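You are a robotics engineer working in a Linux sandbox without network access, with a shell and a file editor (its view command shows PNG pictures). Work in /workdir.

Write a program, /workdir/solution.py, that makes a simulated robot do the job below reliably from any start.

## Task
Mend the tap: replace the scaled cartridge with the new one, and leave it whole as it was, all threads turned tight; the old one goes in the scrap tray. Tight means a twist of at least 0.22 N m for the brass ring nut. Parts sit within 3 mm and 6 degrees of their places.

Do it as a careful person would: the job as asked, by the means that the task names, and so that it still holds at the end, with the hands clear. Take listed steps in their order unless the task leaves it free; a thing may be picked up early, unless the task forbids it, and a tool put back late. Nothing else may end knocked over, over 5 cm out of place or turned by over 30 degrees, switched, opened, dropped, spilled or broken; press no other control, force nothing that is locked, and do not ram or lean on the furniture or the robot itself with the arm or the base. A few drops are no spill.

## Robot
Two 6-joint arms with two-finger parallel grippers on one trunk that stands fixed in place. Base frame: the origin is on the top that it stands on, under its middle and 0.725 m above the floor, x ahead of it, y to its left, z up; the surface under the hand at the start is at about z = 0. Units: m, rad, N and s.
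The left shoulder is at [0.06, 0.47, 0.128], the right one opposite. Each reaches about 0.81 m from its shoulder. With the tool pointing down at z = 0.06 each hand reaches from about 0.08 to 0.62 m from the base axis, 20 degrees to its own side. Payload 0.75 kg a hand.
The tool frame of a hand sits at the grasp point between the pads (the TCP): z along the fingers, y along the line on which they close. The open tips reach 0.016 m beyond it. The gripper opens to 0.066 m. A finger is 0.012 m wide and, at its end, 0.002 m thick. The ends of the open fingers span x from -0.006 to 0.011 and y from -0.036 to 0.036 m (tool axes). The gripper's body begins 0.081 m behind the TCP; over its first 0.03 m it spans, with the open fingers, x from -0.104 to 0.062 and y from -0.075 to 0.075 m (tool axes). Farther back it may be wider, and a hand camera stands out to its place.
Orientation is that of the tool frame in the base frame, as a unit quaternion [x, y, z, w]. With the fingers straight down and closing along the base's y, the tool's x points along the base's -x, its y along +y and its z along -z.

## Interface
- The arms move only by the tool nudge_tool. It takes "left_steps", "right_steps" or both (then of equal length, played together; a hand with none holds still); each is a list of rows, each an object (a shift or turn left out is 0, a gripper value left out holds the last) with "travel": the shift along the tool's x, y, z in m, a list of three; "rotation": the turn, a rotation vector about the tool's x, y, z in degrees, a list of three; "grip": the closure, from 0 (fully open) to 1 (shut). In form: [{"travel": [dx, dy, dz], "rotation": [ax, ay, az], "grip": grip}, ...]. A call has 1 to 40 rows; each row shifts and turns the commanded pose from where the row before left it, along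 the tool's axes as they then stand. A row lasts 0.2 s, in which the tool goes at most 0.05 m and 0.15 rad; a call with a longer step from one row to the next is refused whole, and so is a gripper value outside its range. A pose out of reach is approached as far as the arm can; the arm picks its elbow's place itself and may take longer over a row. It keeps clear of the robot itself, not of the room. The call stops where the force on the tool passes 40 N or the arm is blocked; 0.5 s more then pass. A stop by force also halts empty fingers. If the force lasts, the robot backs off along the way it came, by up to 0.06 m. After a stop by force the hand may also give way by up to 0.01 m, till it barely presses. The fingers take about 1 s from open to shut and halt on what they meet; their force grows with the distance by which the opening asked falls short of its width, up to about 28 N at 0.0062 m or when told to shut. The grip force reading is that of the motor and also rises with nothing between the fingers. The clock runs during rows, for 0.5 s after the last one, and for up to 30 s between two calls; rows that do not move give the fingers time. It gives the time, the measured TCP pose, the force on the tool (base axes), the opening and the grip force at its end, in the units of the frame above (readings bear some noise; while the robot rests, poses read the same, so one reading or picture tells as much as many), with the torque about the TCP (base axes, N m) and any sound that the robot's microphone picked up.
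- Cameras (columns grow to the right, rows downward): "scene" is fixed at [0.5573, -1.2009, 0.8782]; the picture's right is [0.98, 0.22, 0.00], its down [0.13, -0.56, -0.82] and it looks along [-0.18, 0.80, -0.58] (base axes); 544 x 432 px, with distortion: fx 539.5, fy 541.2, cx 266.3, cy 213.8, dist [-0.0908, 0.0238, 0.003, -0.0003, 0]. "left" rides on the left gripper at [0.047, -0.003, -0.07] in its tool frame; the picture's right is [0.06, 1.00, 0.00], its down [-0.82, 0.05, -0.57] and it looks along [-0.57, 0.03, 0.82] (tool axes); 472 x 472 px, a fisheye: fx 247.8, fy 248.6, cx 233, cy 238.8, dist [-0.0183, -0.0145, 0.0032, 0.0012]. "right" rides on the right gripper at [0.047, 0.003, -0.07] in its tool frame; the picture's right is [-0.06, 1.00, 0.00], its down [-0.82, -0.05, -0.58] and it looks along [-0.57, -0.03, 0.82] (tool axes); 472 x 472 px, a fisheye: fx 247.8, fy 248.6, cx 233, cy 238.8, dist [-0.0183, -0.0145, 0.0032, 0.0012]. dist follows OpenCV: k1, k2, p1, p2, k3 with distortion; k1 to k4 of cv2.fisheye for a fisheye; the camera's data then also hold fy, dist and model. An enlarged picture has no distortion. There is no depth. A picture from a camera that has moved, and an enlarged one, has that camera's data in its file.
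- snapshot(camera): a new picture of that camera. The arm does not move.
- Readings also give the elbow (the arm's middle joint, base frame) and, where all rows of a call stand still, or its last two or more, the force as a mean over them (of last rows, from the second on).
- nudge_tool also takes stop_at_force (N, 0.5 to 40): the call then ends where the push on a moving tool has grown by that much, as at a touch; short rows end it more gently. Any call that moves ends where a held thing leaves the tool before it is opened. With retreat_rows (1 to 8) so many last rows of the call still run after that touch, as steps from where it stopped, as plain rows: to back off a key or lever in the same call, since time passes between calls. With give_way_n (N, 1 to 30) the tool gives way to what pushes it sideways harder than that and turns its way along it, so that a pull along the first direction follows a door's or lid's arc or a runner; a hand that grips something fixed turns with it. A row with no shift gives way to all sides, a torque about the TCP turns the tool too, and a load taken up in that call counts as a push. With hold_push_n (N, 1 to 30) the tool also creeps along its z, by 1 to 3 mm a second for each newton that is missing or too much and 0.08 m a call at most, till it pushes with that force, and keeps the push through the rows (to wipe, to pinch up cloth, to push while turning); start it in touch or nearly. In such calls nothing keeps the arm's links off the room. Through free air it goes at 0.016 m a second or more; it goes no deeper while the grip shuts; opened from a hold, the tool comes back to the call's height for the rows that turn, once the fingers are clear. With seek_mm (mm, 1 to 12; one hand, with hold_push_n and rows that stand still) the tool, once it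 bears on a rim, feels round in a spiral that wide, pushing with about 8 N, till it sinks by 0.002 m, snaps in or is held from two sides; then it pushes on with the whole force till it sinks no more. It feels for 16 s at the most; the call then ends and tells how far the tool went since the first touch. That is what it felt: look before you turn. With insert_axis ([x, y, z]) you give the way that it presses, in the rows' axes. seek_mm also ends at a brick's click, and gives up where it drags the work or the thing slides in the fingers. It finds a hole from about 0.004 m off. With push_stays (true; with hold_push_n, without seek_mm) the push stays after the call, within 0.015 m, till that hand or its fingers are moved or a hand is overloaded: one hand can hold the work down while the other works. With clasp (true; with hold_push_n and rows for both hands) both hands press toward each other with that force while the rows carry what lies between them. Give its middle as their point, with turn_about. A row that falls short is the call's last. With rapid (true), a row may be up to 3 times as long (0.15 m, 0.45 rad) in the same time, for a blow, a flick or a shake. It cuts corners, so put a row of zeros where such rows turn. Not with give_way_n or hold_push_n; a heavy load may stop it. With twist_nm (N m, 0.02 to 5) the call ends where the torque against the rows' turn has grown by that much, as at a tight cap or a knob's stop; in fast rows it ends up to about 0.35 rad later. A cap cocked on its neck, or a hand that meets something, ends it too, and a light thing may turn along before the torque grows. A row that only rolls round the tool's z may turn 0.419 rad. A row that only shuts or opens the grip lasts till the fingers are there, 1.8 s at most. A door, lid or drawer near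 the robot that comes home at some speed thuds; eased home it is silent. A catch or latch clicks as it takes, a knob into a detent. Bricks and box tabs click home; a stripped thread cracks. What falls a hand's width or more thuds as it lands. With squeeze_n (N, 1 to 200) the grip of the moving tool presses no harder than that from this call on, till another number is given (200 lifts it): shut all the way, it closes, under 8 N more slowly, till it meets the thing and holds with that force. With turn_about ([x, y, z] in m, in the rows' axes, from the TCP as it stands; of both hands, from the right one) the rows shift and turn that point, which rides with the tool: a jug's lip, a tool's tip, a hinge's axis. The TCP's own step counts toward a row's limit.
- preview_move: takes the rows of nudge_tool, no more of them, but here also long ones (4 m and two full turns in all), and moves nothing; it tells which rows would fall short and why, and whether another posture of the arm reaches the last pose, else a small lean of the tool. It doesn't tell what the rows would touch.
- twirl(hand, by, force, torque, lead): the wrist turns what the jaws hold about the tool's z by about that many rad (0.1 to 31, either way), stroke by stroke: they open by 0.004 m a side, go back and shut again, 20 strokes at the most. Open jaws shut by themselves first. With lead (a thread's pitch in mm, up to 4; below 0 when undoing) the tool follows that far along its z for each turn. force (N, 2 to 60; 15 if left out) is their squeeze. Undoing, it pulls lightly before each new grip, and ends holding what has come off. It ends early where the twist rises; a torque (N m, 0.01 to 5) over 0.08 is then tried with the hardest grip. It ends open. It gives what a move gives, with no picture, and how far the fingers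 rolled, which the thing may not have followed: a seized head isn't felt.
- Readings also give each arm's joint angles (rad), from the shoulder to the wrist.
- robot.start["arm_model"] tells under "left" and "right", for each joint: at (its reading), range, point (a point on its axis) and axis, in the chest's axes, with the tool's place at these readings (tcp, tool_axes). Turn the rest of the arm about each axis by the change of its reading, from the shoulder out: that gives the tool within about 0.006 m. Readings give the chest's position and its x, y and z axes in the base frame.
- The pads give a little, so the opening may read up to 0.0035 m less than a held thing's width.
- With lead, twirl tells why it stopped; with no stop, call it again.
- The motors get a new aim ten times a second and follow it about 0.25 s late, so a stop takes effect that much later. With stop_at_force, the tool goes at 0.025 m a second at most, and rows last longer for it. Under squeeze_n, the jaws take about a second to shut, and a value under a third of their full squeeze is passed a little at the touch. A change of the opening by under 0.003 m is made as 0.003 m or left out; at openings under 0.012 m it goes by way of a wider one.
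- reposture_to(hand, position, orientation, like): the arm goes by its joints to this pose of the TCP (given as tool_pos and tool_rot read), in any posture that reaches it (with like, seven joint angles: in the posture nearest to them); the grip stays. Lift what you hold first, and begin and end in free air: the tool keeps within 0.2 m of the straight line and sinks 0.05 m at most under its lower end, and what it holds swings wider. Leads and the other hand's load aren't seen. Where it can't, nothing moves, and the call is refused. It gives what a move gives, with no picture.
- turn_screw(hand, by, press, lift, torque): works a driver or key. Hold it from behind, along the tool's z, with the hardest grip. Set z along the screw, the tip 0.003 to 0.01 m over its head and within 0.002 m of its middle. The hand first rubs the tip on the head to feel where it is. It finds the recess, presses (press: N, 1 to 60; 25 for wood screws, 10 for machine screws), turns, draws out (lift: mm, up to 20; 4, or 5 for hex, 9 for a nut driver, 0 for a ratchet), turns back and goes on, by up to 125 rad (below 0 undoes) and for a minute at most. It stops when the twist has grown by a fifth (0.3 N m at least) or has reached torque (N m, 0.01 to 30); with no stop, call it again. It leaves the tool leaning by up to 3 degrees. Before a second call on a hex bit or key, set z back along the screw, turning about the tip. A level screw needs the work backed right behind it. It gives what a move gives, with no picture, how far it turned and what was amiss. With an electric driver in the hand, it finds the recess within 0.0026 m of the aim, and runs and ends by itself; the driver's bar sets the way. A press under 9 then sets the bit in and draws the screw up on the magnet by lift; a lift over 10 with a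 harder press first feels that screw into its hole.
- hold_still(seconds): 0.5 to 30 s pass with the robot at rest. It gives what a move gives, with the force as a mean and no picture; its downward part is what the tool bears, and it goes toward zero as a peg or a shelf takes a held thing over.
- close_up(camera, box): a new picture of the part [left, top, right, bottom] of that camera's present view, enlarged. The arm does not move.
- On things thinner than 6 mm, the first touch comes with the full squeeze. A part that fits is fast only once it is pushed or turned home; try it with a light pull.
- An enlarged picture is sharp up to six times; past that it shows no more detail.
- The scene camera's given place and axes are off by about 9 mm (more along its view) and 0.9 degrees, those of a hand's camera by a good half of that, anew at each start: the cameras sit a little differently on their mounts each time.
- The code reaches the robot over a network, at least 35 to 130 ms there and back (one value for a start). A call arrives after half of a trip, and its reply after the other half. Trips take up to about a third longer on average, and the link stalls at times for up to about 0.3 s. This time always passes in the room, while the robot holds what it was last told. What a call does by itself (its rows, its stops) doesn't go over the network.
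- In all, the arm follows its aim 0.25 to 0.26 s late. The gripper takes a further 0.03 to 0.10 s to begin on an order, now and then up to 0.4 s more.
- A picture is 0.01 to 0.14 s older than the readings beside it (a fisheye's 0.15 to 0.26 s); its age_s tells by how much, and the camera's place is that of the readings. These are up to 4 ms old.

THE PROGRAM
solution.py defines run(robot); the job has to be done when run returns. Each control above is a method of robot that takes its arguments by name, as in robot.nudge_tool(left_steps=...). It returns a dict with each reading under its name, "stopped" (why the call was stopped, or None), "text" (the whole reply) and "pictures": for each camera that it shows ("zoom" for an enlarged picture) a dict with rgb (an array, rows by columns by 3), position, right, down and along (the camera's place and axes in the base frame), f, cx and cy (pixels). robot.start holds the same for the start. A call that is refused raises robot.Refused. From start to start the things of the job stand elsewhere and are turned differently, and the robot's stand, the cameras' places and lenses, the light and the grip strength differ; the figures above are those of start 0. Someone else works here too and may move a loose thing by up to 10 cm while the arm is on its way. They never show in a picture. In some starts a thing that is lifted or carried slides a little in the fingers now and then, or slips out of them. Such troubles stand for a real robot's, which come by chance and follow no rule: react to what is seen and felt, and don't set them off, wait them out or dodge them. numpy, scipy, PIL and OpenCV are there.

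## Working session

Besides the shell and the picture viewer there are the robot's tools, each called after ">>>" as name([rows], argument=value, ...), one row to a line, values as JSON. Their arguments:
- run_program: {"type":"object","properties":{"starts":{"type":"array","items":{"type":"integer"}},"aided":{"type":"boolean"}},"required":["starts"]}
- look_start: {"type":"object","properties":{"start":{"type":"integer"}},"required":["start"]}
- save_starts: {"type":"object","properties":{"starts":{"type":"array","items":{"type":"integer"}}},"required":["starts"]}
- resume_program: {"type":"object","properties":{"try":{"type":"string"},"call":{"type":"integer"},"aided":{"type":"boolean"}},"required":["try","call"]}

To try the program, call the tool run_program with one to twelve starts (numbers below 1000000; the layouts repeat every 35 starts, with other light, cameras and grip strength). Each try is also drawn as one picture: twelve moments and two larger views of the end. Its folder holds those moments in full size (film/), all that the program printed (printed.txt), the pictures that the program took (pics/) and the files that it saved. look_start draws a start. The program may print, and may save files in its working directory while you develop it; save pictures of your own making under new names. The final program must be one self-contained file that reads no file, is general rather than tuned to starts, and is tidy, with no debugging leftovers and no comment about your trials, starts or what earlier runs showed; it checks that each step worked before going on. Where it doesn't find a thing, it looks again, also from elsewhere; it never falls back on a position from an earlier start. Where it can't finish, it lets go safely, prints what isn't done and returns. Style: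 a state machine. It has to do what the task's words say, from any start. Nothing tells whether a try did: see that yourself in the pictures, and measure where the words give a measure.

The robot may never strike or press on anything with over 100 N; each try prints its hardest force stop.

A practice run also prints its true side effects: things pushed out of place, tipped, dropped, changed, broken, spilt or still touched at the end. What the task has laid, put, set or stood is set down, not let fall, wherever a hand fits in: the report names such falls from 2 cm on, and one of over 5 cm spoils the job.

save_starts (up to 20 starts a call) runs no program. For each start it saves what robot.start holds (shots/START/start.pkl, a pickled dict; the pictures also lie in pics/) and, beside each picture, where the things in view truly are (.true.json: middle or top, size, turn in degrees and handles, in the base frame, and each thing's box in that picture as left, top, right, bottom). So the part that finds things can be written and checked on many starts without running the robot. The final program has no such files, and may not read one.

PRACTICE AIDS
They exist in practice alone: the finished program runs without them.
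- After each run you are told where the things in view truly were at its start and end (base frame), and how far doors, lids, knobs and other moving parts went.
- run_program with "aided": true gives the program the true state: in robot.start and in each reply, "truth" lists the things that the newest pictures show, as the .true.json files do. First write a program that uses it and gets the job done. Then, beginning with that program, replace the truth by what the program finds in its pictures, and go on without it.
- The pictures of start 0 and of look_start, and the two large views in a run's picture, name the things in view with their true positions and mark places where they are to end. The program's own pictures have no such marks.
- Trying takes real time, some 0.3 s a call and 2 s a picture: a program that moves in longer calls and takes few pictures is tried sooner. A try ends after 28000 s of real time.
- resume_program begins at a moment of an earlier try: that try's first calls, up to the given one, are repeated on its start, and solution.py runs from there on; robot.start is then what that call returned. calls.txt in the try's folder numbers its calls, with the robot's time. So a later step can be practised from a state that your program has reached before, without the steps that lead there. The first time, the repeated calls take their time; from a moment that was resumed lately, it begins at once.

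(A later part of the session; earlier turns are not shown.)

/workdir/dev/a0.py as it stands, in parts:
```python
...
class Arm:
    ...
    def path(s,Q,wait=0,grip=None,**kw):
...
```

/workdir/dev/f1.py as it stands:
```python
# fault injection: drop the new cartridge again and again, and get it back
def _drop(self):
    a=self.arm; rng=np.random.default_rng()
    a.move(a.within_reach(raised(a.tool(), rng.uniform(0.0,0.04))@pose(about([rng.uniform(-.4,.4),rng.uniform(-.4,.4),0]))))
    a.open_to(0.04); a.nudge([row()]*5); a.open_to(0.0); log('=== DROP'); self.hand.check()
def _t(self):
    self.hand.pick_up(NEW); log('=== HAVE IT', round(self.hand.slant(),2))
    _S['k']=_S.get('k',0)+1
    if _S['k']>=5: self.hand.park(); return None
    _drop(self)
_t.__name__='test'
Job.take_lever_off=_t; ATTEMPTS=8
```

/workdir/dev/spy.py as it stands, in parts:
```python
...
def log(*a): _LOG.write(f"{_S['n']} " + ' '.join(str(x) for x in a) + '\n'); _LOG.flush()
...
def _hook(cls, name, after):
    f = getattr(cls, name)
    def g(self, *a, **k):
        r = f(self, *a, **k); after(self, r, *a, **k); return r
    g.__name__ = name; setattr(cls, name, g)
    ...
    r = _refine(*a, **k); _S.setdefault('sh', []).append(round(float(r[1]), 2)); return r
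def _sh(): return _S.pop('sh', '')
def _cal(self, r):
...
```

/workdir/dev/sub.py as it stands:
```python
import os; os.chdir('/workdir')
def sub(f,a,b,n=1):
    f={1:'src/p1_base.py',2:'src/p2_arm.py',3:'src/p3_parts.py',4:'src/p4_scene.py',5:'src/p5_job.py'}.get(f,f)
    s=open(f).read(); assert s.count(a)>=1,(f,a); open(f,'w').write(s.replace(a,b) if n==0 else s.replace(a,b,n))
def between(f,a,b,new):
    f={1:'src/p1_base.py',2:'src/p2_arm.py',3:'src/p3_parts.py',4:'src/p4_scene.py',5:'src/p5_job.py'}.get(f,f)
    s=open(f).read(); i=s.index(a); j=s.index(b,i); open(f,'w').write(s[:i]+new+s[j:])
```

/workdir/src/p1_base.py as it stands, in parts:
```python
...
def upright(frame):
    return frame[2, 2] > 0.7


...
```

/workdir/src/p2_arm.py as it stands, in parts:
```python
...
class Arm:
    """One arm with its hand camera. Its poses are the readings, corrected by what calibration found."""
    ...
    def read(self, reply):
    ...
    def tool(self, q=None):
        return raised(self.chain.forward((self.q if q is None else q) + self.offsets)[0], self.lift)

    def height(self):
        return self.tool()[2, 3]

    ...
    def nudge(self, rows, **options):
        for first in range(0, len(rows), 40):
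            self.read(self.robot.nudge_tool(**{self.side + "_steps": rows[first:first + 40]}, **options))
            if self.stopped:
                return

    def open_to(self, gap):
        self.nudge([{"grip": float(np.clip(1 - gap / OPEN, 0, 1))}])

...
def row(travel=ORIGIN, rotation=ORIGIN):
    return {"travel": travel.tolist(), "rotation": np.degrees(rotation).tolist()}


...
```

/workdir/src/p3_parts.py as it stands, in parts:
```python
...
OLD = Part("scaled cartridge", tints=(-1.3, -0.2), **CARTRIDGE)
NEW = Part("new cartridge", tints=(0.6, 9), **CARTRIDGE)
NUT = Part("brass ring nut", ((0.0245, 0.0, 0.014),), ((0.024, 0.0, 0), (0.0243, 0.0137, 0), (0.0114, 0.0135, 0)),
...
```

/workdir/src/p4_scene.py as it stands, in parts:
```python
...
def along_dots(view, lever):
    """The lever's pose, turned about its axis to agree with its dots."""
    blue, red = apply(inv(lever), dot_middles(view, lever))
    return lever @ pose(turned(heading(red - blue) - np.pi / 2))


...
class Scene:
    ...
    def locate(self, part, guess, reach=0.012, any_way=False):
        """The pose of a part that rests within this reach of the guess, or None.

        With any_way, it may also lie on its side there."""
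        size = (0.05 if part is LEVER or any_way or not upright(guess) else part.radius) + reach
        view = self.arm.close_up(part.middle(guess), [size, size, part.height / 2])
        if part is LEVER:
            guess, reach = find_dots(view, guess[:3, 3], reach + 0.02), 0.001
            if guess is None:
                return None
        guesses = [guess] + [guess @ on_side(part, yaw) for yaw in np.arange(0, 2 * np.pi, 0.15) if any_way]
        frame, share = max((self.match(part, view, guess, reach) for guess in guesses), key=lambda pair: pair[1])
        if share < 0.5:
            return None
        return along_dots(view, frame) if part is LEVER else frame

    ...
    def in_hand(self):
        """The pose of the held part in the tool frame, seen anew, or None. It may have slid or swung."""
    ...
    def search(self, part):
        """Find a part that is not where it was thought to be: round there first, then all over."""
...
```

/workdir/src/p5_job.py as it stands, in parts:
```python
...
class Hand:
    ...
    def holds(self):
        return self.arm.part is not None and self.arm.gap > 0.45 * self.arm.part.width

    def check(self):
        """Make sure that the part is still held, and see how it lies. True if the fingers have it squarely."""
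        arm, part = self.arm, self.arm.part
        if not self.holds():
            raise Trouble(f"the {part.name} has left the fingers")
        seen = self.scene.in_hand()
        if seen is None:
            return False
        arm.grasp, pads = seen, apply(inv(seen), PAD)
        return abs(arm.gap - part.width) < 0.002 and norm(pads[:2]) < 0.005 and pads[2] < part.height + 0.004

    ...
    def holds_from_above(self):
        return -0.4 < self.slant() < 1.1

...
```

```bash
cd /workdir && for s in 27 32; do echo == $s; tools/lg 026 $s 140 | grep -v "tap True" | sed 's/new cartridge/NEW/' | sed -E 's/\[([0-9.]+, ){6,}[0-9.]+\]/[..]/' | head -48; done
```

```text
== 27
26 calib [231.6 -33.2] -92.5 lift 2.7 [0.4 0.1 1.2 -3.8 0.1] [-4 3 10.5]
29 tray [-49.5 201.8] [1.1 -0.9]
30 locate NEW [89.1 132.1 11.8] [0.65, 0.17, 0.16, 0.12, 0.13, 0.22, 0.23, 0.13, 0.19, 0.15, 0.12, 0.14, 0.19, 0.13, 0.17, 0.17, 0
42 locate NEW [88 131.8 11.1] [0.78] err [-1.2 -1 -1.4] tilt 0/0
60 hand NEW [24.9 0.6 58.4] d [-1.1 0.6 0.8] [0.1 -2.1 -0 ] [0.85, 0.85, 0.85] 0.0107 err [-0.9 -0.7 -1.6] tilt 0/2
60 === HAVE IT 0.42
64 === DROP
64 TROUBLE the NEW has left the fingers gap 0.0
74 locate NEW None [0.35, 0.29, 0.29, 0.31, 0.31, 0.38, 0.3, 0.3, 0.27, 0.33, 0.27, 0.25, 0.31, 0.3, 0.31, 0.32, 0.31, 0.29, 0.25,
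77 locate NEW None [0.23, 0.24, 0.21, 0.24, 0.27, 0.24, 0.23, 0.25, 0.25, 0.2, 0.18, 0.18, 0.19, 0.21, 0.2, 0.25, 0.21, 0.24, 0.23
78 locate NEW None [0.31, 0.28, 0.3, 0.25, 0.35, 0.27, 0.32, 0.28, 0.25, 0.31, 0.32, 0.29, 0.35, 0.27, 0.29, 0.24, 0.25, 0.21, 0.1
81 locate NEW None [0.31, 0.23, 0.3, 0.28, 0.26, 0.23, 0.19, 0.19, 0.24, 0.26, 0.24, 0.15, 0.22, 0.17, 0.23, 0.22, 0.19, 0.2, 0.18
82 locate NEW None [0.37, 0.32, 0.3, 0.3, 0.27, 0.29, 0.32, 0.26, 0.25, 0.27, 0.29, 0.33, 0.3, 0.26, 0.3, 0.31, 0.32, 0.3, 0.26, 0
85 locate NEW None [0.23, 0.37, 0.3, 0.32, 0.24, 0.25, 0.24, 0.22, 0.29, 0.29, 0.26, 0.25, 0.29, 0.25, 0.19, 0.23, 0.22, 0.24, 0.2
88 locate NEW None [0.29, 0.25, 0.21, 0.26, 0.19, 0.24, 0.2, 0.23, 0.19, 0.26, 0.24, 0.21, 0.13, 0.11, 0.16, 0.18, 0.2, 0.15, 0.15
91 locate NEW None [0.3, 0.31, 0.3, 0.37, 0.38, 0.39, 0.32, 0.35, 0.28, 0.25, 0.31, 0.27, 0.29, 0.28, 0.32, 0.28, 0.33, 0.33, 0.28
94 locate NEW None [0.23, 0.24, 0.27, 0.28, 0.27, 0.29, 0.23, 0.28, 0.24, 0.25, 0.27, 0.22, 0.23, 0.23, 0.26, 0.28, 0.25, 0.27, 0.
95 locate NEW None [0.16, 0.3, 0.23, 0.23, 0.25, 0.23, 0.24, 0.27, 0.31, 0.29, 0.34, 0.36, 0.39, 0.31, 0.33, 0.31, 0.35, 0.29, 0.2
96 locate NEW None [0.35, 0.25, 0.26, 0.27, 0.24, 0.27, 0.31, 0.33, 0.3, 0.26, 0.28, 0.26, 0.3, 0.18, 0.24, 0.22, 0.23, 0.2, 0.27,
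99 locate NEW None [0.22, 0.25, 0.21, 0.28, 0.22, 0.26, 0.17, 0.24, 0.21, 0.17, 0.22, 0.15, 0.19, 0.15, 0.21, 0.21, 0.2, 0.26, 0.1
100 locate NEW None [0.29, 0.2, 0.25, 0.29, 0.3, 0.28, 0.22, 0.32, 0.3, 0.24, 0.19, 0.23, 0.31, 0.23, 0.27, 0.22, 0.41, 0.36, 0.21
101 locate NEW None [0.34, 0.31, 0.21, 0.23, 0.21, 0.29, 0.39, 0.31, 0.35, 0.25, 0.24, 0.26, 0.23, 0.25, 0.27, 0.31, 0.26, 0.34, 0
102 locate NEW None [0.36, 0.25, 0.28, 0.33, 0.26, 0.21, 0.29, 0.25, 0.32, 0.32, 0.27, 0.23, 0.28, 0.28, 0.27, 0.25, 0.29, 0.26, 0
105 locate NEW None [0.24, 0.28, 0.26, 0.33, 0.26, 0.32, 0.28, 0.25, 0.25, 0.23, 0.21, 0.28, 0.19, 0.26, 0.22, 0.24, 0.23, 0.25, 0
108 locate NEW None [0.2, 0.29, 0.25, 0.23, 0.31, 0.23, 0.2, 0.21, 0.24, 0.22, 0.18, 0.17, 0.17, 0.19, 0.2, 0.25, 0.25, 0.21, 0.18
111 locate NEW None [0.22, 0.38, 0.38, 0.3, 0.31, 0.22, 0.26, 0.23, 0.28, 0.22, 0.21, 0.23, 0.19, 0.22, 0.19, 0.21, 0.28, 0.33, 0.
112 locate NEW None [0.25, 0.25, 0.17, 0.23, 0.2, 0.18, 0.2, 0.21, 0.27, 0.21, 0.17, 0.28, 0.3, 0.24, 0.19, 0.2, 0.17, 0.19, 0.2, 
113 locate NEW None [0.22, 0.21, 0.22, 0.14, 0.13, 0.16, 0.19, 0.21, 0.21, 0.24, 0.26, 0.28, 0.33, 0.2, 0.23, 0.16, 0.18, 0.18, 0.
116 locate NEW None [0.28, 0.43, 0.41, 0.38, 0.39, 0.35, 0.38, 0.22, 0.29, 0.28, 0.3, 0.24, 0.3, 0.27, 0.28, 0.31, 0.29, 0.29, 0.3
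117 locate NEW None [0.26, 0.27, 0.28, 0.27, 0.28, 0.25, 0.26, 0.24, 0.31, 0.24, 0.29, 0.39, 0.24, 0.37, 0.29, 0.26, 0.25, 0.29, 0
118 locate NEW None [0.31, 0.36, 0.26, 0.27, 0.26, 0.26, 0.27, 0.28, 0.34, 0.29, 0.41, 0.48, 0.36, 0.3, 0.31, 0.35, 0.27, 0.29, 0.
121 locate NEW None [0.24, 0.25, 0.22, 0.21, 0.21, 0.19, 0.22, 0.26, 0.29, 0.3, 0.25, 0.32, 0.37, 0.27, 0.25, 0.34, 0.24, 0.2, 0.2
122 locate NEW None [0.28, 0.32, 0.25, 0.27, 0.36, 0.41, 0.32, 0.27, 0.19, 0.28, 0.29, 0.49, 0.4, 0.26, 0.29, 0.32, 0.35, 0.35, 0.
129 locate NEW None [0.15, 0.26, 0.21, 0.28, 0.25, 0.25, 0.18, 0.21, 0.22, 0.18, 0.2, 0.3, 0.22, 0.22, 0.21, 0.2, 0.2, 0.24, 0.25,
134 locate NEW None [0.14, 0.2, 0.18, 0.19, 0.17, 0.15, 0.19, 0.14, 0.19, 0.16, 0.14, 0.16, 0.2, 0.16, 0.14, 0.14, 0.18, 0.17, 0.1
135 locate NEW None [0.19, 0.18, 0.24, 0.21, 0.16, 0.17, 0.19, 0.19, 0.2, 0.16, 0.19, 0.32, 0.24, 0.22, 0.15, 0.18, 0.14, 0.13, 0.
138 locate NEW [48.4 137.7 29.7] [0.28, 0.33, 0.39, 0.3, 0.4, 0.37, 0.27, 0.33, 0.27, 0.3, 0.3, 0.28, 0.32, 0.23, 0.26, 0.3, 0.3, 
142 locate NEW None [0.3] TRUE at [22.9 141.2 36 ] tilt 76
146 locate NEW None [0.31, 0.33, 0.32, 0.3, 0.38, 0.38, 0.34, 0.32, 0.25, 0.29, 0.27, 0.27, 0.27, 0.23, 0.23, 0.27, 0.35, 0.37, 0.
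149 locate NEW None [0.23, 0.3, 0.27, 0.29, 0.31, 0.29, 0.28, 0.27, 0.26, 0.24, 0.2, 0.22, 0.25, 0.21, 0.23, 0.22, 0.27, 0.26, 0.2
150 locate NEW None [0.37, 0.25, 0.33, 0.25, 0.31, 0.26, 0.27, 0.29, 0.34, 0.36, 0.36, 0.3, 0.36, 0.35, 0.29, 0.35, 0.29, 0.29, 0.
151 locate NEW None [0.31, 0.29, 0.31, 0.33, 0.27, 0.25, 0.28, 0.31, 0.26, 0.29, 0.33, 0.34, 0.32, 0.26, 0.21, 0.25, 0.25, 0.23, 0
154 locate NEW None [0.26, 0.27, 0.24, 0.23, 0.24, 0.24, 0.25, 0.21, 0.21, 0.21, 0.2, 0.2, 0.16, 0.23, 0.16, 0.23, 0.25, 0.27, 0.1
155 locate NEW None [0.3, 0.34, 0.3, 0.32, 0.26, 0.33, 0.21, 0.19, 0.28, 0.2, 0.25, 0.32, 0.36, 0.22, 0.24, 0.32, 0.27, 0.15, 0.16
156 locate NEW None [0.27, 0.3, 0.25, 0.24, 0.28, 0.27, 0.24, 0.24, 0.26, 0.28, 0.29, 0.28, 0.31, 0.2, 0.18, 0.26, 0.25, 0.29, 0.2
157 locate NEW None [0.34, 0.23, 0.24, 0.31, 0.22, 0.32, 0.36, 0.3, 0.24, 0.32, 0.23, 0.38, 0.31, 0.23, 0.28, 0.24, 0.26, 0.28, 0.
160 locate NEW None [0.25, 0.27, 0.31, 0.32, 0.31, 0.25, 0.28, 0.26, 0.25, 0.19, 0.25, 0.24, 0.25, 0.24, 0.25, 0.22, 0.24, 0.22, 0
163 locate NEW None [0.25, 0.28, 0.24, 0.23, 0.23, 0.2, 0.28, 0.26, 0.2, 0.23, 0.18, 0.12, 0.16, 0.17, 0.22, 0.21, 0.21, 0.18, 0.2
== 32
25 calib [311.8 -135.4] -72.8 lift 0.2 [0.2 -0.1 -3.1 -2.9 -4 ] [-1.4 6.7 8 ]
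28 tray [-13.7 200.8] [3.9 -2.3]
29 locate NEW None [0.13, 0.12, 0.15, 0.24, 0.21, 0.21, 0.25, 0.27, 0.28, 0.3, 0.3, 0.24, 0.19, 0.28, 0.23, 0.21, 0.23, 0.24, 0.18
30 locate NEW None [0.23, 0.2, 0.29, 0.3, 0.24, 0.26, 0.22, 0.31, 0.3, 0.24, 0.26, 0.31, 0.22, 0.23, 0.17, 0.22, 0.15, 0.14, 0.16,
31 locate NEW None [0.07, 0.14, 0.16, 0.17, 0.1, 0.2, 0.17, 0.1, 0.13, 0.1, 0.16, 0.12, 0.13, 0.22, 0.19, 0.23, 0.12, 0.2, 0.15, 0
32 locate NEW None [0.45, 0.19, 0.12, 0.15, 0.18, 0.13, 0.13, 0.1, 0.12, 0.12, 0.15, 0.16, 0.13, 0.15, 0.13, 0.14, 0.11, 0.13, 0.1
35 locate NEW None [0.22, 0.28, 0.28, 0.31, 0.28, 0.23, 0.25, 0.29, 0.24, 0.35, 0.26, 0.22, 0.19, 0.19, 0.23, 0.21, 0.19, 0.19, 0.
36 locate NEW None [0.09, 0.15, 0.18, 0.17, 0.13, 0.14, 0.15, 0.15, 0.15, 0.1, 0.15, 0.13, 0.12, 0.23, 0.21, 0.2, 0.07, 0.11, 0.15
39 locate NEW None [0.19, 0.2, 0.24, 0.33, 0.2, 0.2, 0.2, 0.26, 0.29, 0.24, 0.27, 0.15, 0.22, 0.32, 0.37, 0.28, 0.26, 0.32, 0.29, 
40 locate NEW [152.5 205.3 11.8] [0.7, 0.19, 0.22, 0.23, 0.19, 0.2, 0.26, 0.21, 0.22, 0.32, 0.21, 0.21, 0.19, 0.22, 0.21, 0.2, 0.1
48 locate NEW [152.1 204.4 12 ] [0.83] err [1.5 -0.7 -0.5] tilt 0/0
67 hand NEW [25 0.2 56.7] d [-6.8 0.2 2.6] [-0.4 -0.5 0.2] [0.31, 0.68, 0.61] 0.0105 err [0.7 -0.5 1 ] tilt 1/2
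67 === HAVE IT 0.58
71 === DROP
71 TROUBLE the NEW has left the fingers gap 0.0
81 locate NEW [114.9 164.6 12 ] [0.59, 0.23, 0.21, 0.26, 0.22, 0.25, 0.27, 0.32, 0.35, 0.3, 0.27, 0.27, 0.27, 0.25, 0.19, 0.29, 0.
85 locate NEW [114.3 163.7 11.9] [0.82] err [0.6 -0.1 -0.6] tilt 0/0
104 hand NEW [17.4 -0.3 59.2] d [-0.8 -0.3 0.5] [-0.1 -1.5 0 ] [0.87, 0.64, 0.7] 0.0108 err [0.2 -0.9 -0.7] tilt 0/1
104 === HAVE IT 0.28
108 === DROP
108 TROUBLE the NEW has left the fingers gap 0.0
118 locate NEW [133.2 156.3 11.9] [0.67, 0.25, 0.22, 0.28, 0.2, 0.22, 0.22, 0.28, 0.24, 0.23, 0.22, 0.21, 0.19, 0.22, 0.24, 0.2, 0
122 locate NEW [132.8 155.9 11.8] [0.83] err [0.5 -0.8 -0.7] tilt 0/0
139 hand NEW [26.5 -0.3 59.3] d [-0.9 -0.3 0.9] [0.1 -1.5 -0 ] [0.78, 0.66, 0.64] 0.0105 err [0.7 0.4 -1.4] tilt 1/2
139 === HAVE IT 0.43
143 === DROP
143 TROUBLE the NEW has left the fingers gap 0.0
153 locate NEW None [0.22, 0.13, 0.18, 0.19, 0.21, 0.17, 0.17, 0.14, 0.15, 0.22, 0.19, 0.19, 0.21, 0.16, 0.26, 0.21, 0.22, 0.21, 0
154 locate NEW [157.5 151.1 11.9] [0.57, 0.19, 0.18, 0.23, 0.19, 0.24, 0.3, 0.25, 0.24, 0.23, 0.26, 0.21, 0.23, 0.21, 0.22, 0.23, 
158 locate NEW [156.9 150.1 11.8] [0.79] err [1.5 -0.6 -0.7] tilt 0/0
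176 hand NEW [24.6 -0.5 58.1] d [-1.5 -0.5 -0.6] [0.3 -1.6 -0.1] [0.8, 0.66, 0.47] 0.0105 err [0.6 0.1 0.1] tilt 0/2
176 === HAVE IT 0.42
180 === DROP
180 TROUBLE the NEW has left the fingers gap 0.0
190 locate NEW None [0.26, 0.14, 0.17, 0.19, 0.18, 0.12, 0.18, 0.17, 0.15, 0.15, 0.21, 0.24, 0.15, 0.27, 0.2, 0.24, 0.22, 0.22, 0.
191 locate NEW [91.6 93.6 11.9] [0.7, 0.17, 0.23, 0.26, 0.19, 0.25, 0.24, 0.25, 0.26, 0.26, 0.2, 0.21, 0.23, 0.26, 0.21, 0.19, 0.2
195 locate NEW [91.7 93.7 11.7] [0.88] err [0 -0.1 -0.8] tilt 0/0
212 hand NEW [3.9 0.3 63.3] d [0.3 0.3 -0.1] [-0.2 -0.3 0 ] [0.76, 0.76, 0.76] 0.0105 err [0.1 -0.2 -0.8] tilt 1/1
212 === HAVE IT -0.0
216 hand NEW [3.3 0.1 63.4] d [-0.6 -0.2 0.1] [-0.2 -0.6 -0 ] [0.79, 0.64, 0.64] 0.0105 err [0.2 -0.8 -0.6] tilt 1/1
232 touch tip [-122 -124.2 11.4] fz 19.55
237 locate NEW [-123.9 -125.4 11.5] [0.85] err [-0.4 -1 -1 ] tilt 0/0
237 end cpu 32 drag [1.3 2.8 3.1]
```

```bash
cd /workdir && python - <<'E'
exec(open('dev/sub.py').read())
sub('dev/spy.py',"def _sh(): return _S.pop('sh', '')","def _sh(): return max(_S.pop('sh', [0]))")
E
cat > tools/lc <<'E'
#!/usr/bin/env python
# lc RUN START [from [to]] : compact log (failed locates collapsed)
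import sys,re
a=sys.argv; lo=int(a[3]) if len(a)>3 else 0; hi=int(a[4]) if len(a)>4 else 1e9; k=0; last=''
for l in open(f'/workdir/runs/{a[1]}_start{a[2]}/log.txt'):
    n=l.split()[0]
    if not n.isdigit() or not lo<=int(n)<=hi or ' tap True' in l or ' HEARD pop' in l: continue
    for x,y in (('new cartridge','NEW'),('scaled cartridge','OLD'),('brass ring nut','NUT'),('chrome dome','DOME'),('tap lever','LEVER'),(' (right hand)',''),('; the commanded pose is now the measured one','')): l=l.replace(x,y)
    l=re.sub(r'\[([0-9.]+(, [0-9.]+)+)\]',lambda m:str(max(eval(m[0]))),l); l=re.sub(r'\s+',' ',l).replace('[ ','[').replace(' ]',']')
    if re.search(r'locate \w+ None',l): k+=1; last=l; continue
    if k: print(f'({k}x) {last[:80]}'); k=0
    print(l[:125])
if k: print(f'({k}x) {last[:80]}')
E
chmod +x tools/lc; tools/lc 026 0 | grep -v "DROP\|left the fingers"| head -50; echo;  tools/lc 026 9 | grep -v "DROP\|left the fingers" | grep -c "tilt 90"
```

```text
25 calib [424.5 -317.] -90.4 lift -0.4 [0.3 -0.5 -0.8 2. -1.5] [0.6 5. 1.] 
29 locate NEW [-136.2 202. 11.9] 0.55 err [-1.2 -1. -0.6] tilt 0/0 
49 tray [-302. 214.] [5. -0.] 
53 locate NEW [-136.1 202.7 11.6] [0.78] err [-1.1 -0.3 -0.9] tilt 0/0 
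70 hand NEW [0.6 -0.1 63.] d [-0.4 -0.1 0.7] [-0.1 -0.8 -0.] 0.75 0.0107 err [-0.2 -1.4 -1.3] tilt 1/2 
70 === HAVE IT -0.02 
(2x) 87 locate NEW None 0.4 TRUE at [-124.1 184.8 44.] tilt 0 
88 locate NEW [-124.5 184.5 12.] 0.71 err [-0.4 -0.4 -0.5] tilt 0/0 
92 locate NEW [-124.5 184.3 11.7] [0.82] err [-0.4 -0.6 -0.8] tilt 0/0 
110 hand NEW [0.7 0.6 62.4] d [-1. 0.6 0.6] [-0.3 -0.9 -0.] 0.77 0.0107 err [-0.2 -0.3 -0.6] tilt 1/2 
110 === HAVE IT -0.02 
(2x) 124 locate NEW None 0.25 TRUE at [-124.5 248.3 29.] tilt 90 
127 locate NEW [-125.2 216.3 29.5] 0.65 err [-0.2 -0.4 0.5] tilt 90/90 
131 locate NEW [-125.6 215.6 29.3] [0.53] err [-0.7 -1.1 0.3] tilt 90/90 
148 hand NEW [-51.9 0. -1.7] d [1.2 0. -10.] [-0. -23.9 -0.] 0.82 0.0108 err [-1.8 -2.7 -2.] tilt 116/92 
153 hand NEW [-51.3 -0. -2.4] d [0.6 -0.1 -0.7] [0. -0.2 -0.] 0.85 0.0108 err [2. -1.1 -1.7] tilt 91/66 
168 touch tip [7.3 -151.2 30.7] fz 8.1 
(7x) 189 locate NEW None 0.43 TRUE at [-22.3 -173.7 29.] tilt 90 
192 locate NEW [3.4 -154.2 29.2] 0.6 err [1. -0.1 0.2] tilt 90/90 
196 locate NEW [4.5 -154.9 29.] [0.68] err [2.3 -1. 0.] tilt 90/90 
213 hand NEW [-31.8 0.1 52.2] d [0.4 0.1 1.2] [0. 0.7 0.] 0.8 0.0108 err [3. -0.2 -0.3] tilt 89/90 
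217 hand NEW [-32.4 -0. 50.] d [-0.6 -0.2 -2.1] [-0. -2. -0.] 0.9 0.0108 err [1. -1.3 -0.3] tilt 2/1 
233 touch tip [-2.5 -159.5 11.6] fz 7.24 
238 locate NEW [-2.8 -159.2 11.9] [0.85] err [1.4 -1.5 -0.6] tilt 0/0 
243 locate NEW [-2.9 -158.8 11.5] [0.86] err [1.4 -1.2 -1.] tilt 0/0 
260 hand NEW [1.7 0.3 64.4] d [-0.5 0.3 0.7] [0.1 -0.9 0.] 0.83 0.0108 err [1.3 -1.4 -1.1] tilt 1/2 
260 === HAVE IT -0.02 
(3x) 276 locate NEW None 0.27 TRUE at [53.9 -123.1 29.] tilt 90 
279 locate NEW [25.4 -135.6 29.4] 0.51 err [0.4 0. 0.4] tilt 90/90 
(1x) 283 locate NEW None [0.48] TRUE at [53.9 -123.1 29.] tilt 90 
287 locate NEW [25.6 -135. 29.3] 0.61 err [0.9 -0.1 0.3] tilt 90/90 
287 TROUBLE the NEW was not where it had been gap 0.066 
(1x) 297 locate NEW None [0.42] TRUE at [53.9 -123.3 29.] tilt 90 
301 locate NEW [25.5 -135.1 29.2] 0.64 err [0.8 0. 0.2] tilt 90/90 
301 TROUBLE the NEW was not where it had been gap 0.066 
311 locate NEW [25.7 -135.1 28.6] [0.54] err [1.1 -0. -0.4] tilt 90/90 
327 hand NEW [-54.1 0.3 11.2] d [-0.1 0.3 3.2] [0. 5. -0.] 0.9 0.0108 err [0.7 -0.1 -0.6] tilt 87/92 
331 hand NEW [-54.1 0.6 0.9] d [0. 0.2 -10.3] [-0. -12.7 -0.] 1.0 0.0108 err [0.9 -1.6 2.7] tilt 104/96 
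347 touch tip [8.9 -150.6 26.5] fz 8.89 
353 locate NEW [9.4 -149.7 29.2] [0.65] err [1.2 -0.6 0.2] tilt 90/90 
358 locate NEW [10.4 -150.2 28.9] [0.68] err [2.2 -1. -0.1] tilt 90/90 
378 hand NEW [-31.3 -0.1 49.7] d [-0.3 -0.1 -1.3] [0. -0.9 0.] 0.83 0.0108 err [1.8 -1.3 0.5] tilt 90/89 
382 hand NEW [-31.8 -0.4 49.6] d [-0.5 -0.3 -0.1] [-0. -0.6 -0.] 0.84 0.0108 err [0.2 -1.5 0.3] tilt 0/1 
399 touch tip [-1.8 -159.3 11.5] fz 13.45 
404 locate NEW [-4.6 -160.4 11.9] [0.87] err [1.7 -1.4 -0.6] tilt 0/0 
409 locate NEW [-4.7 -159.8 11.4] [0.87] err [1.6 -0.8 -1.1] tilt 0/0 
426 hand NEW [1.7 -0.1 64.5] d [-0.6 -0.1 0.2] [0. -0.8 0.] 0.8 0.0108 err [1.7 -1.6 -1.2] tilt 1/2 
426 === HAVE IT -0.02 
(2x) 440 locate NEW None 0.47 TRUE at [-55.9 -339.1 17.] tilt 90 
443 locate NEW [-22. -334.6 17.3] 0.68 err [3. -1.6 0.3] tilt 90/90 

0
```

```bash
cd /workdir && python - <<'E'
exec(open('dev/sub.py').read())
sub(4,"if share < 0.5:\n            return None\n        return along_dots(view, frame)","if share < (0.5 if upright(frame) else 0.35):\n            return None\n        return along_dots(view, frame)")
sub(5,"seen = self.scene.in_hand()\n","seen = self.scene.in_hand() if self.holds_from_above() else None\n")
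E
cat > dev/f2.py <<'E'
# fault injection: parts slip out of the fingers at lifts
_rng=np.random.default_rng(); _done=set(); _follow=Arm.follow
PDROP=lambda part,ontap: 0.45
def _f(self,path):
    job=_S['job']
    if self.part is not None and job.hand.holds() and self.part not in job.scene.fitted and _S.get('z0') is not None:
        z=[self.tool(q)[2,3]-_S['z0'] for q in path]; key=(self.part.name,_S['z0']>.1)
        if z[-1]>_S['gain'] and key not in _done:
            _done.add(key)
            if _rng.random()<PDROP(self.part,key[1]):
                _follow(self,path[:int(np.argmax(np.array(z)>_S['gain']))+1])
                self.open_to(self.gap+.006); self.nudge([row()]*2); self.open_to(0.0); log('=== DROP',*key,round(1000*(self.height()-_S['z0'])))
                self.stopped='injected'; return
    _follow(self,path)
Arm.follow=_f
_hook(Hand,'close_on',lambda self,r,*a: _S.update(z0=self.arm.height(),gain=_rng.uniform(.045,.06 if self.arm.height()>.1 else .11)))
E
tools/mk dev/f2.py
```

```text
(no output)
```

>>> run_program(starts=[2,5,8,9,12,21,29,34], aided=true)

```text
start 2: the program ran to its end; ended at 640 s after 640 calls; force stops 0; side effects: none; picture: runs/027_start2/film.png
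truly, at the start (base frame, m): mixer tap body middle [0.255, -0.222, 0.06], turned -92.0 degrees; new cartridge middle [0.365, 0.022, 0.044], turned -145.0 degrees; chrome dome middle [0.286, -0.223, 0.109], turned -92.0 degrees; tap lever middle [0.259, -0.222, 0.133], turned -92.0 degrees; scrap tray top [0.238, 0.063, 0.016], turned -87.0 degrees; plumbing board middle [0.301, -0.184, 0.006], turned -87.0 degrees; tap leaflet middle [0.587, -0.138, 0.133], turned -89.0 degrees
truly, at the end (base frame, m): mixer tap body middle [0.255, -0.222, 0.06], turned -92.0 degrees; new cartridge middle [0.365, 0.022, 0.044], turned -145.0 degrees; chrome dome middle [0.286, -0.223, 0.109], turned -92.0 degrees; tap lever middle [0.351, -0.313, 0.029], turned -157.0 degrees; scaled cartridge middle [0.286, -0.223, 0.105], turned -92.0 degrees; scrap tray top [0.238, 0.063, 0.016], turned -87.0 degrees; plumbing board middle [0.301, -0.184, 0.006], turned -87.0 degrees; tap leaflet middle [0.587, -0.138, 0.133], turned -89.0 degrees
Not done: the step 'take lever off' and all after it, because the tap lever was not found.

start 5: the program ran to its end; ended at 1436 s after 1002 calls; force stops 0; side effects: none; picture: runs/027_start5/film.png
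truly, at the start (base frame, m): mixer tap body middle [0.286, -0.053, 0.06], turned -124.0 degrees; new cartridge middle [0.351, 0.123, 0.044], turned 178.0 degrees; chrome dome middle [0.312, -0.071, 0.109], turned -124.0 degrees; tap lever middle [0.29, -0.056, 0.133], turned -124.0 degrees; scrap tray top [0.233, 0.157, 0.016], turned -109.0 degrees; scrap tray middle [0.233, 0.157, 0.025], turned -109.0 degrees; plumbing board middle [0.308, -0.004, 0.006], turned -89.0 degrees; tap leaflet middle [0.6, 0.04, 0.133], turned -89.0 degrees
truly, at the end (base frame, m): mixer tap body middle [0.286, -0.054, 0.06], turned -124.0 degrees; new cartridge middle [0.312, -0.072, 0.105], turned 170.0 degrees; chrome dome middle [0.312, -0.072, 0.109], turned -135.0 degrees; tap lever middle [0.289, -0.057, 0.133], turned -124.0 degrees; scaled cartridge middle [0.234, 0.154, 0.048], turned -115.0 degrees; scrap tray top [0.233, 0.157, 0.016], turned -109.0 degrees; plumbing board middle [0.308, -0.005, 0.006], turned -89.0 degrees; scrap tray middle [0.233, 0.157, 0.025], turned -109.0 degrees; tap leaflet middle [0.6, 0.04, 0.133], turned -89.0 degrees
The tap is mended, and the scaled cartridge is in the scrap tray.

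start 8: the program ran to its end; ended at 1398 s after 901 calls; force stops 0; side effects: none; picture: runs/027_start8/film.png
truly, at the start (base frame, m): mixer tap body middle [0.323, -0.102, 0.06], turned -108.0 degrees; new cartridge middle [0.346, 0.07, 0.044], turned -173.0 degrees; chrome dome middle [0.353, -0.112, 0.109], turned -108.0 degrees; tap lever middle [0.327, -0.104, 0.133], turned -108.0 degrees; scrap tray top [0.215, 0.108, 0.016], turned -91.0 degrees; scrap tray middle [0.215, 0.108, 0.025], turned -91.0 degrees; plumbing board middle [0.309, -0.079, 0.006], turned -88.0 degrees; tap leaflet middle [0.587, -0.065, 0.133], turned -90.0 degrees
truly, at the end (base frame, m): mixer tap body middle [0.322, -0.103, 0.06], turned -108.0 degrees; new cartridge middle [0.352, -0.113, 0.105], turned 175.0 degrees; chrome dome middle [0.352, -0.113, 0.109], turned -115.0 degrees; tap lever middle [0.327, -0.104, 0.133], turned -108.0 degrees; scaled cartridge middle [0.215, 0.106, 0.048], turned -84.0 degrees; scrap tray top [0.215, 0.108, 0.016], turned -91.0 degrees; plumbing board middle [0.308, -0.079, 0.006], turned -88.0 degrees; tap leaflet middle [0.587, -0.065, 0.133], turned -90.0 degrees; scrap tray middle [0.215, 0.108, 0.025], turned -91.0 degrees
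The tap is mended, and the scaled cartridge is in the scrap tray.

start 9: the program ran to its end; ended at 1753 s after 1215 calls; force stops 0; side effects: none; picture: runs/027_start9/film.png
truly, at the start (base frame, m): mixer tap body middle [0.253, -0.25, 0.06], turned -103.0 degrees; new cartridge middle [0.297, -0.114, 0.044], turned -52.0 degrees; chrome dome middle [0.284, -0.257, 0.109], turned -103.0 degrees; tap lever middle [0.258, -0.251, 0.133], turned -103.0 degrees; scrap tray top [0.261, 0.066, 0.016], turned -88.0 degrees; plumbing board middle [0.32, -0.182, 0.006], turned -88.0 degrees; tap leaflet middle [0.595, -0.15, 0.133], turned -90.0 degrees
truly, at the end (base frame, m): mixer tap body middle [0.253, -0.25, 0.06], turned -103.0 degrees; new cartridge middle [0.229, -0.081, 0.029], turned 17.0 degrees; brass ring nut middle [0.364, -0.46, 0.019], turned 138.0 degrees; chrome dome middle [0.401, -0.367, 0.024], turned -128.0 degrees; tap lever middle [0.256, -0.42, 0.024], turned -85.0 degrees; scaled cartridge middle [0.262, 0.065, 0.048], turned -77.0 degrees; scrap tray top [0.261, 0.066, 0.016], turned -88.0 degrees; plumbing board middle [0.32, -0.182, 0.006], turned -88.0 degrees; scrap tray middle [0.261, 0.066, 0.025], turned -88.0 degrees; tap leaflet middle [0.595, -0.15, 0.133], turned -90.0 degrees
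Not done: the step 'put new cartridge in' and all after it, because the new cartridge could not be stood up.

start 12: the program ran to its end; ended at 562 s after 381 calls; force stops 0; side effects: none; picture: runs/027_start12/film.png
truly, at the start (base frame, m): mixer tap body middle [0.329, -0.095, 0.06], turned -71.0 degrees; new cartridge middle [0.379, 0.077, 0.044], turned -97.0 degrees; chrome dome middle [0.359, -0.084, 0.109], turned -71.0 degrees; tap lever middle [0.333, -0.093, 0.133], turned -71.0 degrees; scrap tray top [0.235, 0.097, 0.016], turned -114.0 degrees; scrap tray middle [0.235, 0.097, 0.025], turned -114.0 degrees; plumbing board middle [0.307, -0.076, 0.006], turned -88.0 degrees; tap leaflet middle [0.591, -0.031, 0.133], turned -93.0 degrees
truly, at the end (base frame, m): mixer tap body middle [0.328, -0.095, 0.06], turned -71.0 degrees; new cartridge middle [0.379, 0.077, 0.044], turned -97.0 degrees; brass ring nut middle [0.286, -0.336, 0.019], turned -127.0 degrees; chrome dome middle [0.357, -0.248, 0.024], turned -86.0 degrees; tap lever middle [0.243, -0.245, 0.024], turned -38.0 degrees; scaled cartridge middle [0.348, -0.097, 0.125], turned -73.0 degrees; scrap tray top [0.234, 0.096, 0.016], turned -114.0 degrees; scrap tray middle [0.234, 0.096, 0.025], turned -114.0 degrees; plumbing board middle [0.307, -0.076, 0.006], turned -88.0 degrees; tap leaflet middle [0.591, -0.031, 0.133], turned -93.0 degrees
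Not done: the step 'scrap old cartridge' and all after it, because the scaled cartridge is out of reach.

start 21: the program ran to its end; ended at 1400 s after 913 calls; force stops 0; side effects: none; picture: runs/027_start21/film.png
truly, at the start (base frame, m): mixer tap body middle [0.301, -0.078, 0.06], turned -49.0 degrees; new cartridge middle [0.348, 0.114, 0.044], turned 84.0 degrees; chrome dome middle [0.325, -0.058, 0.109], turned -49.0 degrees; tap lever middle [0.305, -0.075, 0.133], turned -49.0 degrees; scrap tray top [0.2, 0.155, 0.016], turned -81.0 degrees; scrap tray middle [0.2, 0.155, 0.025], turned -81.0 degrees; plumbing board middle [0.292, -0.001, 0.006], turned -88.0 degrees; tap leaflet middle [0.584, -0.101, 0.133], turned -92.0 degrees
truly, at the end (base frame, m): mixer tap body middle [0.301, -0.079, 0.06], turned -49.0 degrees; new cartridge middle [0.325, -0.058, 0.105], turned 76.0 degrees; chrome dome middle [0.325, -0.058, 0.109], turned -49.0 degrees; tap lever middle [0.305, -0.076, 0.133], turned -48.0 degrees; scaled cartridge middle [0.202, 0.151, 0.048], turned -25.0 degrees; scrap tray top [0.2, 0.155, 0.016], turned -81.0 degrees; plumbing board middle [0.292, -0.001, 0.006], turned -88.0 degrees; tap leaflet middle [0.584, -0.101, 0.133], turned -92.0 degrees; scrap tray middle [0.2, 0.155, 0.025], turned -81.0 degrees
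The tap is mended, and the scaled cartridge is in the scrap tray.

start 29: the program ran to its end; ended at 1162 s after 765 calls; force stops 0; side effects: none; picture: runs/027_start29/film.png
truly, at the start (base frame, m): mixer tap body middle [0.272, -0.204, 0.06], turned -43.0 degrees; new cartridge middle [0.356, -0.01, 0.044], turned 38.0 degrees; chrome dome middle [0.293, -0.181, 0.109], turned -43.0 degrees; tap lever middle [0.275, -0.201, 0.133], turned -43.0 degrees; scrap tray top [0.256, 0.073, 0.016], turned -89.0 degrees; plumbing board middle [0.312, -0.175, 0.006], turned -89.0 degrees; tap leaflet middle [0.6, -0.167, 0.133], turned -90.0 degrees
truly, at the end (base frame, m): mixer tap body middle [0.271, -0.204, 0.06], turned -43.0 degrees; new cartridge middle [0.293, -0.181, 0.105], turned 32.0 degrees; chrome dome middle [0.293, -0.181, 0.109], turned -52.0 degrees; tap lever middle [0.275, -0.201, 0.133], turned -43.0 degrees; scaled cartridge middle [0.256, 0.072, 0.048], turned -26.0 degrees; scrap tray top [0.256, 0.073, 0.016], turned -89.0 degrees; plumbing board middle [0.312, -0.175, 0.006], turned -89.0 degrees; tap leaflet middle [0.6, -0.167, 0.133], turned -90.0 degrees; scrap tray middle [0.256, 0.073, 0.025], turned -89.0 degrees
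The tap is mended, and the scaled cartridge is in the scrap tray.

start 34: the program ran to its end; ended at 658 s after 643 calls; force stops 0; side effects: none; picture: runs/027_start34/film.png
truly, at the start (base frame, m): mixer tap body middle [0.261, -0.147, 0.06], turned -116.0 degrees; new cartridge middle [0.354, 0.043, 0.044], turned -168.0 degrees; chrome dome middle [0.289, -0.161, 0.109], turned -116.0 degrees; tap lever middle [0.265, -0.149, 0.133], turned -116.0 degrees; scrap tray top [0.236, 0.108, 0.016], turned -20.0 degrees; plumbing board middle [0.302, -0.053, 0.006], turned -87.0 degrees; tap leaflet middle [0.597, -0.028, 0.133], turned -92.0 degrees; scrap tray middle [0.236, 0.108, 0.025], turned -20.0 degrees
truly, at the end (base frame, m): mixer tap body middle [0.261, -0.147, 0.06], turned -116.0 degrees; new cartridge middle [0.354, 0.043, 0.044], turned -168.0 degrees; chrome dome middle [0.289, -0.161, 0.109], turned -116.0 degrees; tap lever middle [0.086, -0.223, 0.012], turned 27.0 degrees; scaled cartridge middle [0.289, -0.161, 0.105], turned -116.0 degrees; scrap tray top [0.236, 0.108, 0.016], turned -20.0 degrees; plumbing board middle [0.302, -0.053, 0.006], turned -87.0 degrees; tap leaflet middle [0.597, -0.028, 0.133], turned -92.0 degrees
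Not done: the step 'take lever off' and all after it, because the tap lever was not found.
```

```bash
cd /workdir && for s in 2 5 8 9 12 21 29 34; do echo == $s; tools/lc 027 $s | grep -v "TROUBLE injected" | grep -A2 "DROP" | grep -v "^--" | cut -c1-95; tools/lc 027 $s | grep "TROUBLE" | grep -v injected | head -3; done; tools/lc 027 9 | awk '/DROP NEW/{f=1} f' | head -36 | cut -c1-100
```

```text
== 2
69 === DROP LEVER True 52 
(83x) 206 locate LEVER None 0 TRUE at [68.1 -87.6 29.] tilt 90 
206 TROUBLE the LEVER was not found gap 0.0661 
206 TROUBLE the LEVER was not found gap 0.0661 
313 TROUBLE the LEVER was not found gap 0.0661 
420 TROUBLE the LEVER was not found gap 0.0661 
== 5
75 === DROP LEVER True 55 
84 locate LEVER [0.4 0.1 121.] yaw -7.6 0.83 err [0.1 -0.4 -1.] tilt 0/0 
116 pull LEVER True fz -6.2 side 6 
508 === DROP NUT False 96 
(4x) 520 locate NUT None 0.0 TRUE at [135.8 -36.5 19.] tilt 0 
523 locate NUT [135.5 -37.3 11.9] 0.94 err [-0.7 -0.5 -0.1] tilt 0/0 
731 === DROP DOME False 97 
(1x) 740 locate DOME None 0.17 TRUE at [110.7 -135.1 24.] tilt 0 
741 locate DOME [111.2 -136.6 11.8] 0.62 err [-0.6 -1.5 -0.7] tilt 0/0 
856 === DROP LEVER False 118 
(11x) 879 locate LEVER None 0 TRUE at [9.2 -190.8 24.] tilt 0 
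880 locate LEVER [15.1 -165.1 11.7] yaw 78.6 0.85 err [-0. -0.9 -0.3] tilt 0/0 
902 TROUBLE the LEVER was not where it had been gap 0.0661 
== 8
76 === DROP LEVER True 50 
(2x) 89 locate LEVER None 0.45 TRUE at [-28.2 -0.8 136.] tilt 10 
93 locate LEVER [-5.2 0.7 121.3] yaw 1.8 0.54 err [-4.1 1.8 -2.7] tilt 0/10 
297 === DROP NUT True 56 
306 locate NUT [3.6 -0.8 103.8] 0.68 err [-0.3 -0.2 -1.2] tilt 0/8 
328 STOP stopped in row 10: the held thing left the tool 
328 TROUBLE the fingers slid off the nut gap 0.0 
812 TROUBLE the LEVER was not where it had been gap 0.066 
== 9
72 === DROP LEVER True 51 
81 locate LEVER [0.8 -0.2 121.1] yaw -7.2 0.87 err [0.3 -0.3 -0.9] tilt 0/0 
110 pull LEVER True fz -6.3 side 4 
171 === DROP DOME True 49 
180 locate DOME [0.5 -0.1 97.6] 0.88 err [0.2 -0.1 -0.9] tilt 0/0 
208 pull DOME True fz -6.5 side 2 
318 === DROP NUT True 68 
327 locate NUT [0.4 -3.2 103.8] 0.67 err [0.4 -0.1 -1.2] tilt 0/8 
354 pull NUT True fz -5.9 side 2 
474 === DROP NEW False 96 
483 locate NEW [-34.5 129.4 29.2] 0.56 err [0.3 0.6 0.2] tilt 90/90 
487 locate NEW [-33.3 130.1 29.] 0.7 err [1.6 1. -0.] tilt 90/90 
621 TROUBLE the NEW could not be stood up gap 0.0658 
773 TROUBLE the NEW could not be stood up gap 0.0658 
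916 TROUBLE the NEW could not be stood up gap 0.0658 
== 12
310 === DROP OLD True 65 
(9x) 340 locate OLD None 0.28 TRUE at [-14. -8.8 125.] tilt 62 
341 locate OLD [490.9 -143.4 17.5] 0.44 err [519.2 4.6 -107.5] tilt 90/62 
343 TROUBLE the OLD is out of reach gap 0.0659 
351 TROUBLE the OLD is out of reach gap 0.0659 
359 TROUBLE the OLD is out of reach gap 0.0659 
== 21
77 === DROP LEVER True 60 
(1x) 86 locate LEVER None 0.49 TRUE at [-27.1 -2.6 135.] tilt 9 
91 locate LEVER [-2.7 -0.9 121.4] yaw 5.6 0.57 err [-1.2 -2.2 -1.6] tilt 0/9 
293 === DROP NUT True 47 
302 locate NUT [-0.2 0.2 103.6] 0.92 err [-0.4 -0.4 0.6] tilt 0/0 
325 STOP stopped in row 10: the held thing left the tool 
818 === DROP LEVER False 96 
(5x) 833 locate LEVER None 0 TRUE at [-164.3 -103.3 24.] tilt 0 
834 locate LEVER [-138.5 -97. 11.9] yaw 13.1 0.84 err [-0.4 -0.2 -0.1] tilt 0/0 
325 TROUBLE the fingers slid off the nut gap 0.0 
== 29
129 === DROP DOME True 53 
138 locate DOME [0.5 0.6 97.7] 0.91 err [0. 0.5 -0.8] tilt 0/0 
167 pull DOME True fz -6.7 side 3 
== 34
72 === DROP LEVER True 55 
(83x) 209 locate LEVER None 0 TRUE at [-155.4 -144.4 12.] tilt 180 
209 TROUBLE the LEVER was not found gap 0.0661 
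209 TROUBLE the LEVER was not found gap 0.0661 
316 TROUBLE the LEVER was not found gap 0.0661 
423 TROUBLE the LEVER was not found gap 0.0661 
474 === DROP NEW False 96 
474 TROUBLE injected gap 0.0 
483 locate NEW [-34.5 129.4 29.2] 0.56 err [0.3 0.6 0.2] tilt 90/90 
487 locate NEW [-33.3 130.1 29.] 0.7 err [1.6 1. -0.] tilt 90/90 
520 touch tip [-107.6 187.6 28.8] fz 7.36 
525 locate NEW [-107.7 186.4 28.9] 0.59 err [0.9 -0.6 -0.1] tilt 90/90 
528 locate NEW [-108.4 187.7 28.6] 0.64 err [0.5 0.8 -0.4] tilt 90/90 
568 touch tip [-108.4 186.4 26.6] fz 11.6 
573 locate NEW [-109.1 185.6 29.1] 0.62 err [0.3 1. 0.1] tilt 90/90 
576 locate NEW [-109.2 185.3 28.7] 0.56 err [0.2 0.7 -0.3] tilt 90/90 
615 touch tip [-108.6 187. 28.4] fz 10.09 
621 locate NEW [-108.7 186.4 29.] 0.53 err [0.7 0.6 -0.] tilt 90/90 
621 TROUBLE the NEW could not be stood up gap 0.0658 
632 locate NEW [-108.6 186.7 28.7] 0.52 err [0.9 0.9 -0.3] tilt 90/90 
672 touch tip [-109.1 187.4 28.5] fz 9.18 
678 locate NEW [-109.2 187.7 29.1] 0.62 err [0.8 1.2 0.1] tilt 90/90 
681 locate NEW [-108.8 187.2 28.7] 0.57 err [1.1 0.6 -0.3] tilt 90/90 
718 touch tip [-108.2 187.1 26.7] fz 9.69 
723 locate NEW [-109. 188.3 29.1] 0.59 err [1.1 0.6 0.1] tilt 90/90 
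726 locate NEW [-109.3 188.6 28.7] 0.59 err [0.8 1.1 -0.3] tilt 90/90 
767 touch tip [-108.7 187.5 28.1] fz 10.43 
773 locate NEW [-109. 187.7 29.1] 0.64 err [0.2 0.2 0.1] tilt 90/90 
773 TROUBLE the NEW could not be stood up gap 0.0658 
784 locate NEW [-109.2 188. 28.8] 0.64 err [0. 0.5 -0.2] tilt 90/90 
821 touch tip [-106.6 187. 27.7] fz 9.91 
826 locate NEW [-106.6 187.7 29.1] 0.62 err [0.9 0.5 0.1] tilt 90/90 
829 locate NEW [-106.6 187.2 28.7] 0.56 err [0.8 0. -0.3] tilt 90/90 
866 touch tip [-108.3 188.2 28.8] fz 9.34 
871 locate NEW [-108.4 188.5 29.1] 0.54 err [0.5 0.7 0.1] tilt 90/90 
874 locate NEW [-108.6 188.9 28.8] 0.62 err [0.5 1.1 -0.2] tilt 90/90 
911 touch tip [-109.3 187.8 27.9] fz 9.64 
916 locate NEW [-109.9 187.9 29.1] 0.59 err [1.3 0.6 0.1] tilt 90/90 
916 TROUBLE the NEW could not be stood up gap 0.0658 
927 locate NEW [-109.8 187.8 28.7] 0.5 err [1.2 0.2 -0.3] tilt 90/90 
964 touch tip [-109.3 187.3 28.6] fz 11.32 
969 locate NEW [-109.3 186.2 29.] 0.64 err [1.1 -0.5 0.] tilt 90/90 
```

```bash
cd /workdir && tools/tr 027 21 318 326; tools/lc 027 21 325 370; tools/lc 027 5 880 915;  tools/lc 027 8 795 825; tools/vw 027 5:884 8:800 12:319,326 2:90,100 34:100,120
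```

```text
318 descen/steer -1.2 0.8 117.3 F 7 1 2 tz-10 r152 g66.1
319 descen/steer -1.0 0.4 117.3 F 3 1 1 tz-10 r152 g66.1
320 descen/steer 0.1 -0.3 117.4 F 2 1 2 tz-9 r152 g66.1
321 descen/steer 0.1 -0.6 117.4 F 1 0 2 tz-6 r152 g66.1
322 descen/steer -1.1 -1.2 116.7 F -4 0 0 tz-3 r152 g66.1
323 descen/steer -1.2 -1.2 113.8 F -7 -0 -0 tz0 r152 g66.1
324 close_/open_t -1.3 -0.6 113.7 F -7 -0 -0 tz-3 r152 g47.3
325 turn/spin -0.9 31.2 113.8 F 5 -0 1 tz13 r71 g0.0
326 let_go/open_t 0.1 32.0 113.9 F 5 -0 1 tz12 r72 g30.0
325 STOP stopped in row 10: the held thing left the tool 
325 TROUBLE the fingers slid off the nut gap 0.0 
335 locate NUT [0. 0.1 103.4] 0.9 err [-0.4 -0.5 0.4] tilt 0/0 
363 pull NUT True fz -3.9 side 7 
365 hand NUT [2.2 0.2 19.1] d [0.1 0.2 0.4] [0.1 -0.3 -0.] 0.83 0.0482 err [0.5 0.1 0.1] tilt 0/0 
368 hand NUT [1.9 0.3 19.1] d [-0.3 0.1 0.] [-0. 0.4 -0.] 0.88 0.0482 err [-1.2 -0.7 -0.] tilt 1/1 
880 locate LEVER [15.1 -165.1 11.7] yaw 78.6 0.85 err [-0. -0.9 -0.3] tilt 0/0 
(12x) 901 locate LEVER None 0.12 TRUE at [66.1 -137.5 24.] tilt 0 
902 locate LEVER [58.1 -111.9 11.7] yaw 107.8 0.78 err [0.1 -0.2 -0.3] tilt 0/0 
902 TROUBLE the LEVER was not where it had been gap 0.0661 
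912 locate LEVER [56.2 -112.9 10.9] yaw 107.9 0.8 err [-1.9 0.4 -1.1] tilt 0/0 
798 HEARD snap fz 20.8 
804 locate DOME [0.1 -0.2 97.1] 0.87 err [0.4 0.3 -0.4] tilt 0/0 
(1x) 809 locate LEVER None 0 TRUE at [-18.7 -228.4 24.] tilt 0 
812 locate LEVER [-10.5 -202.2 12.] yaw 70.0 0.64 err [-0.7 1.1 -0.] tilt 0/0 
812 TROUBLE the LEVER was not where it had been gap 0.066 
822 locate LEVER [-11. -203.2 11.9] yaw 70.0 0.58 err [-1.3 0.5 -0.1] tilt 0/0 
```

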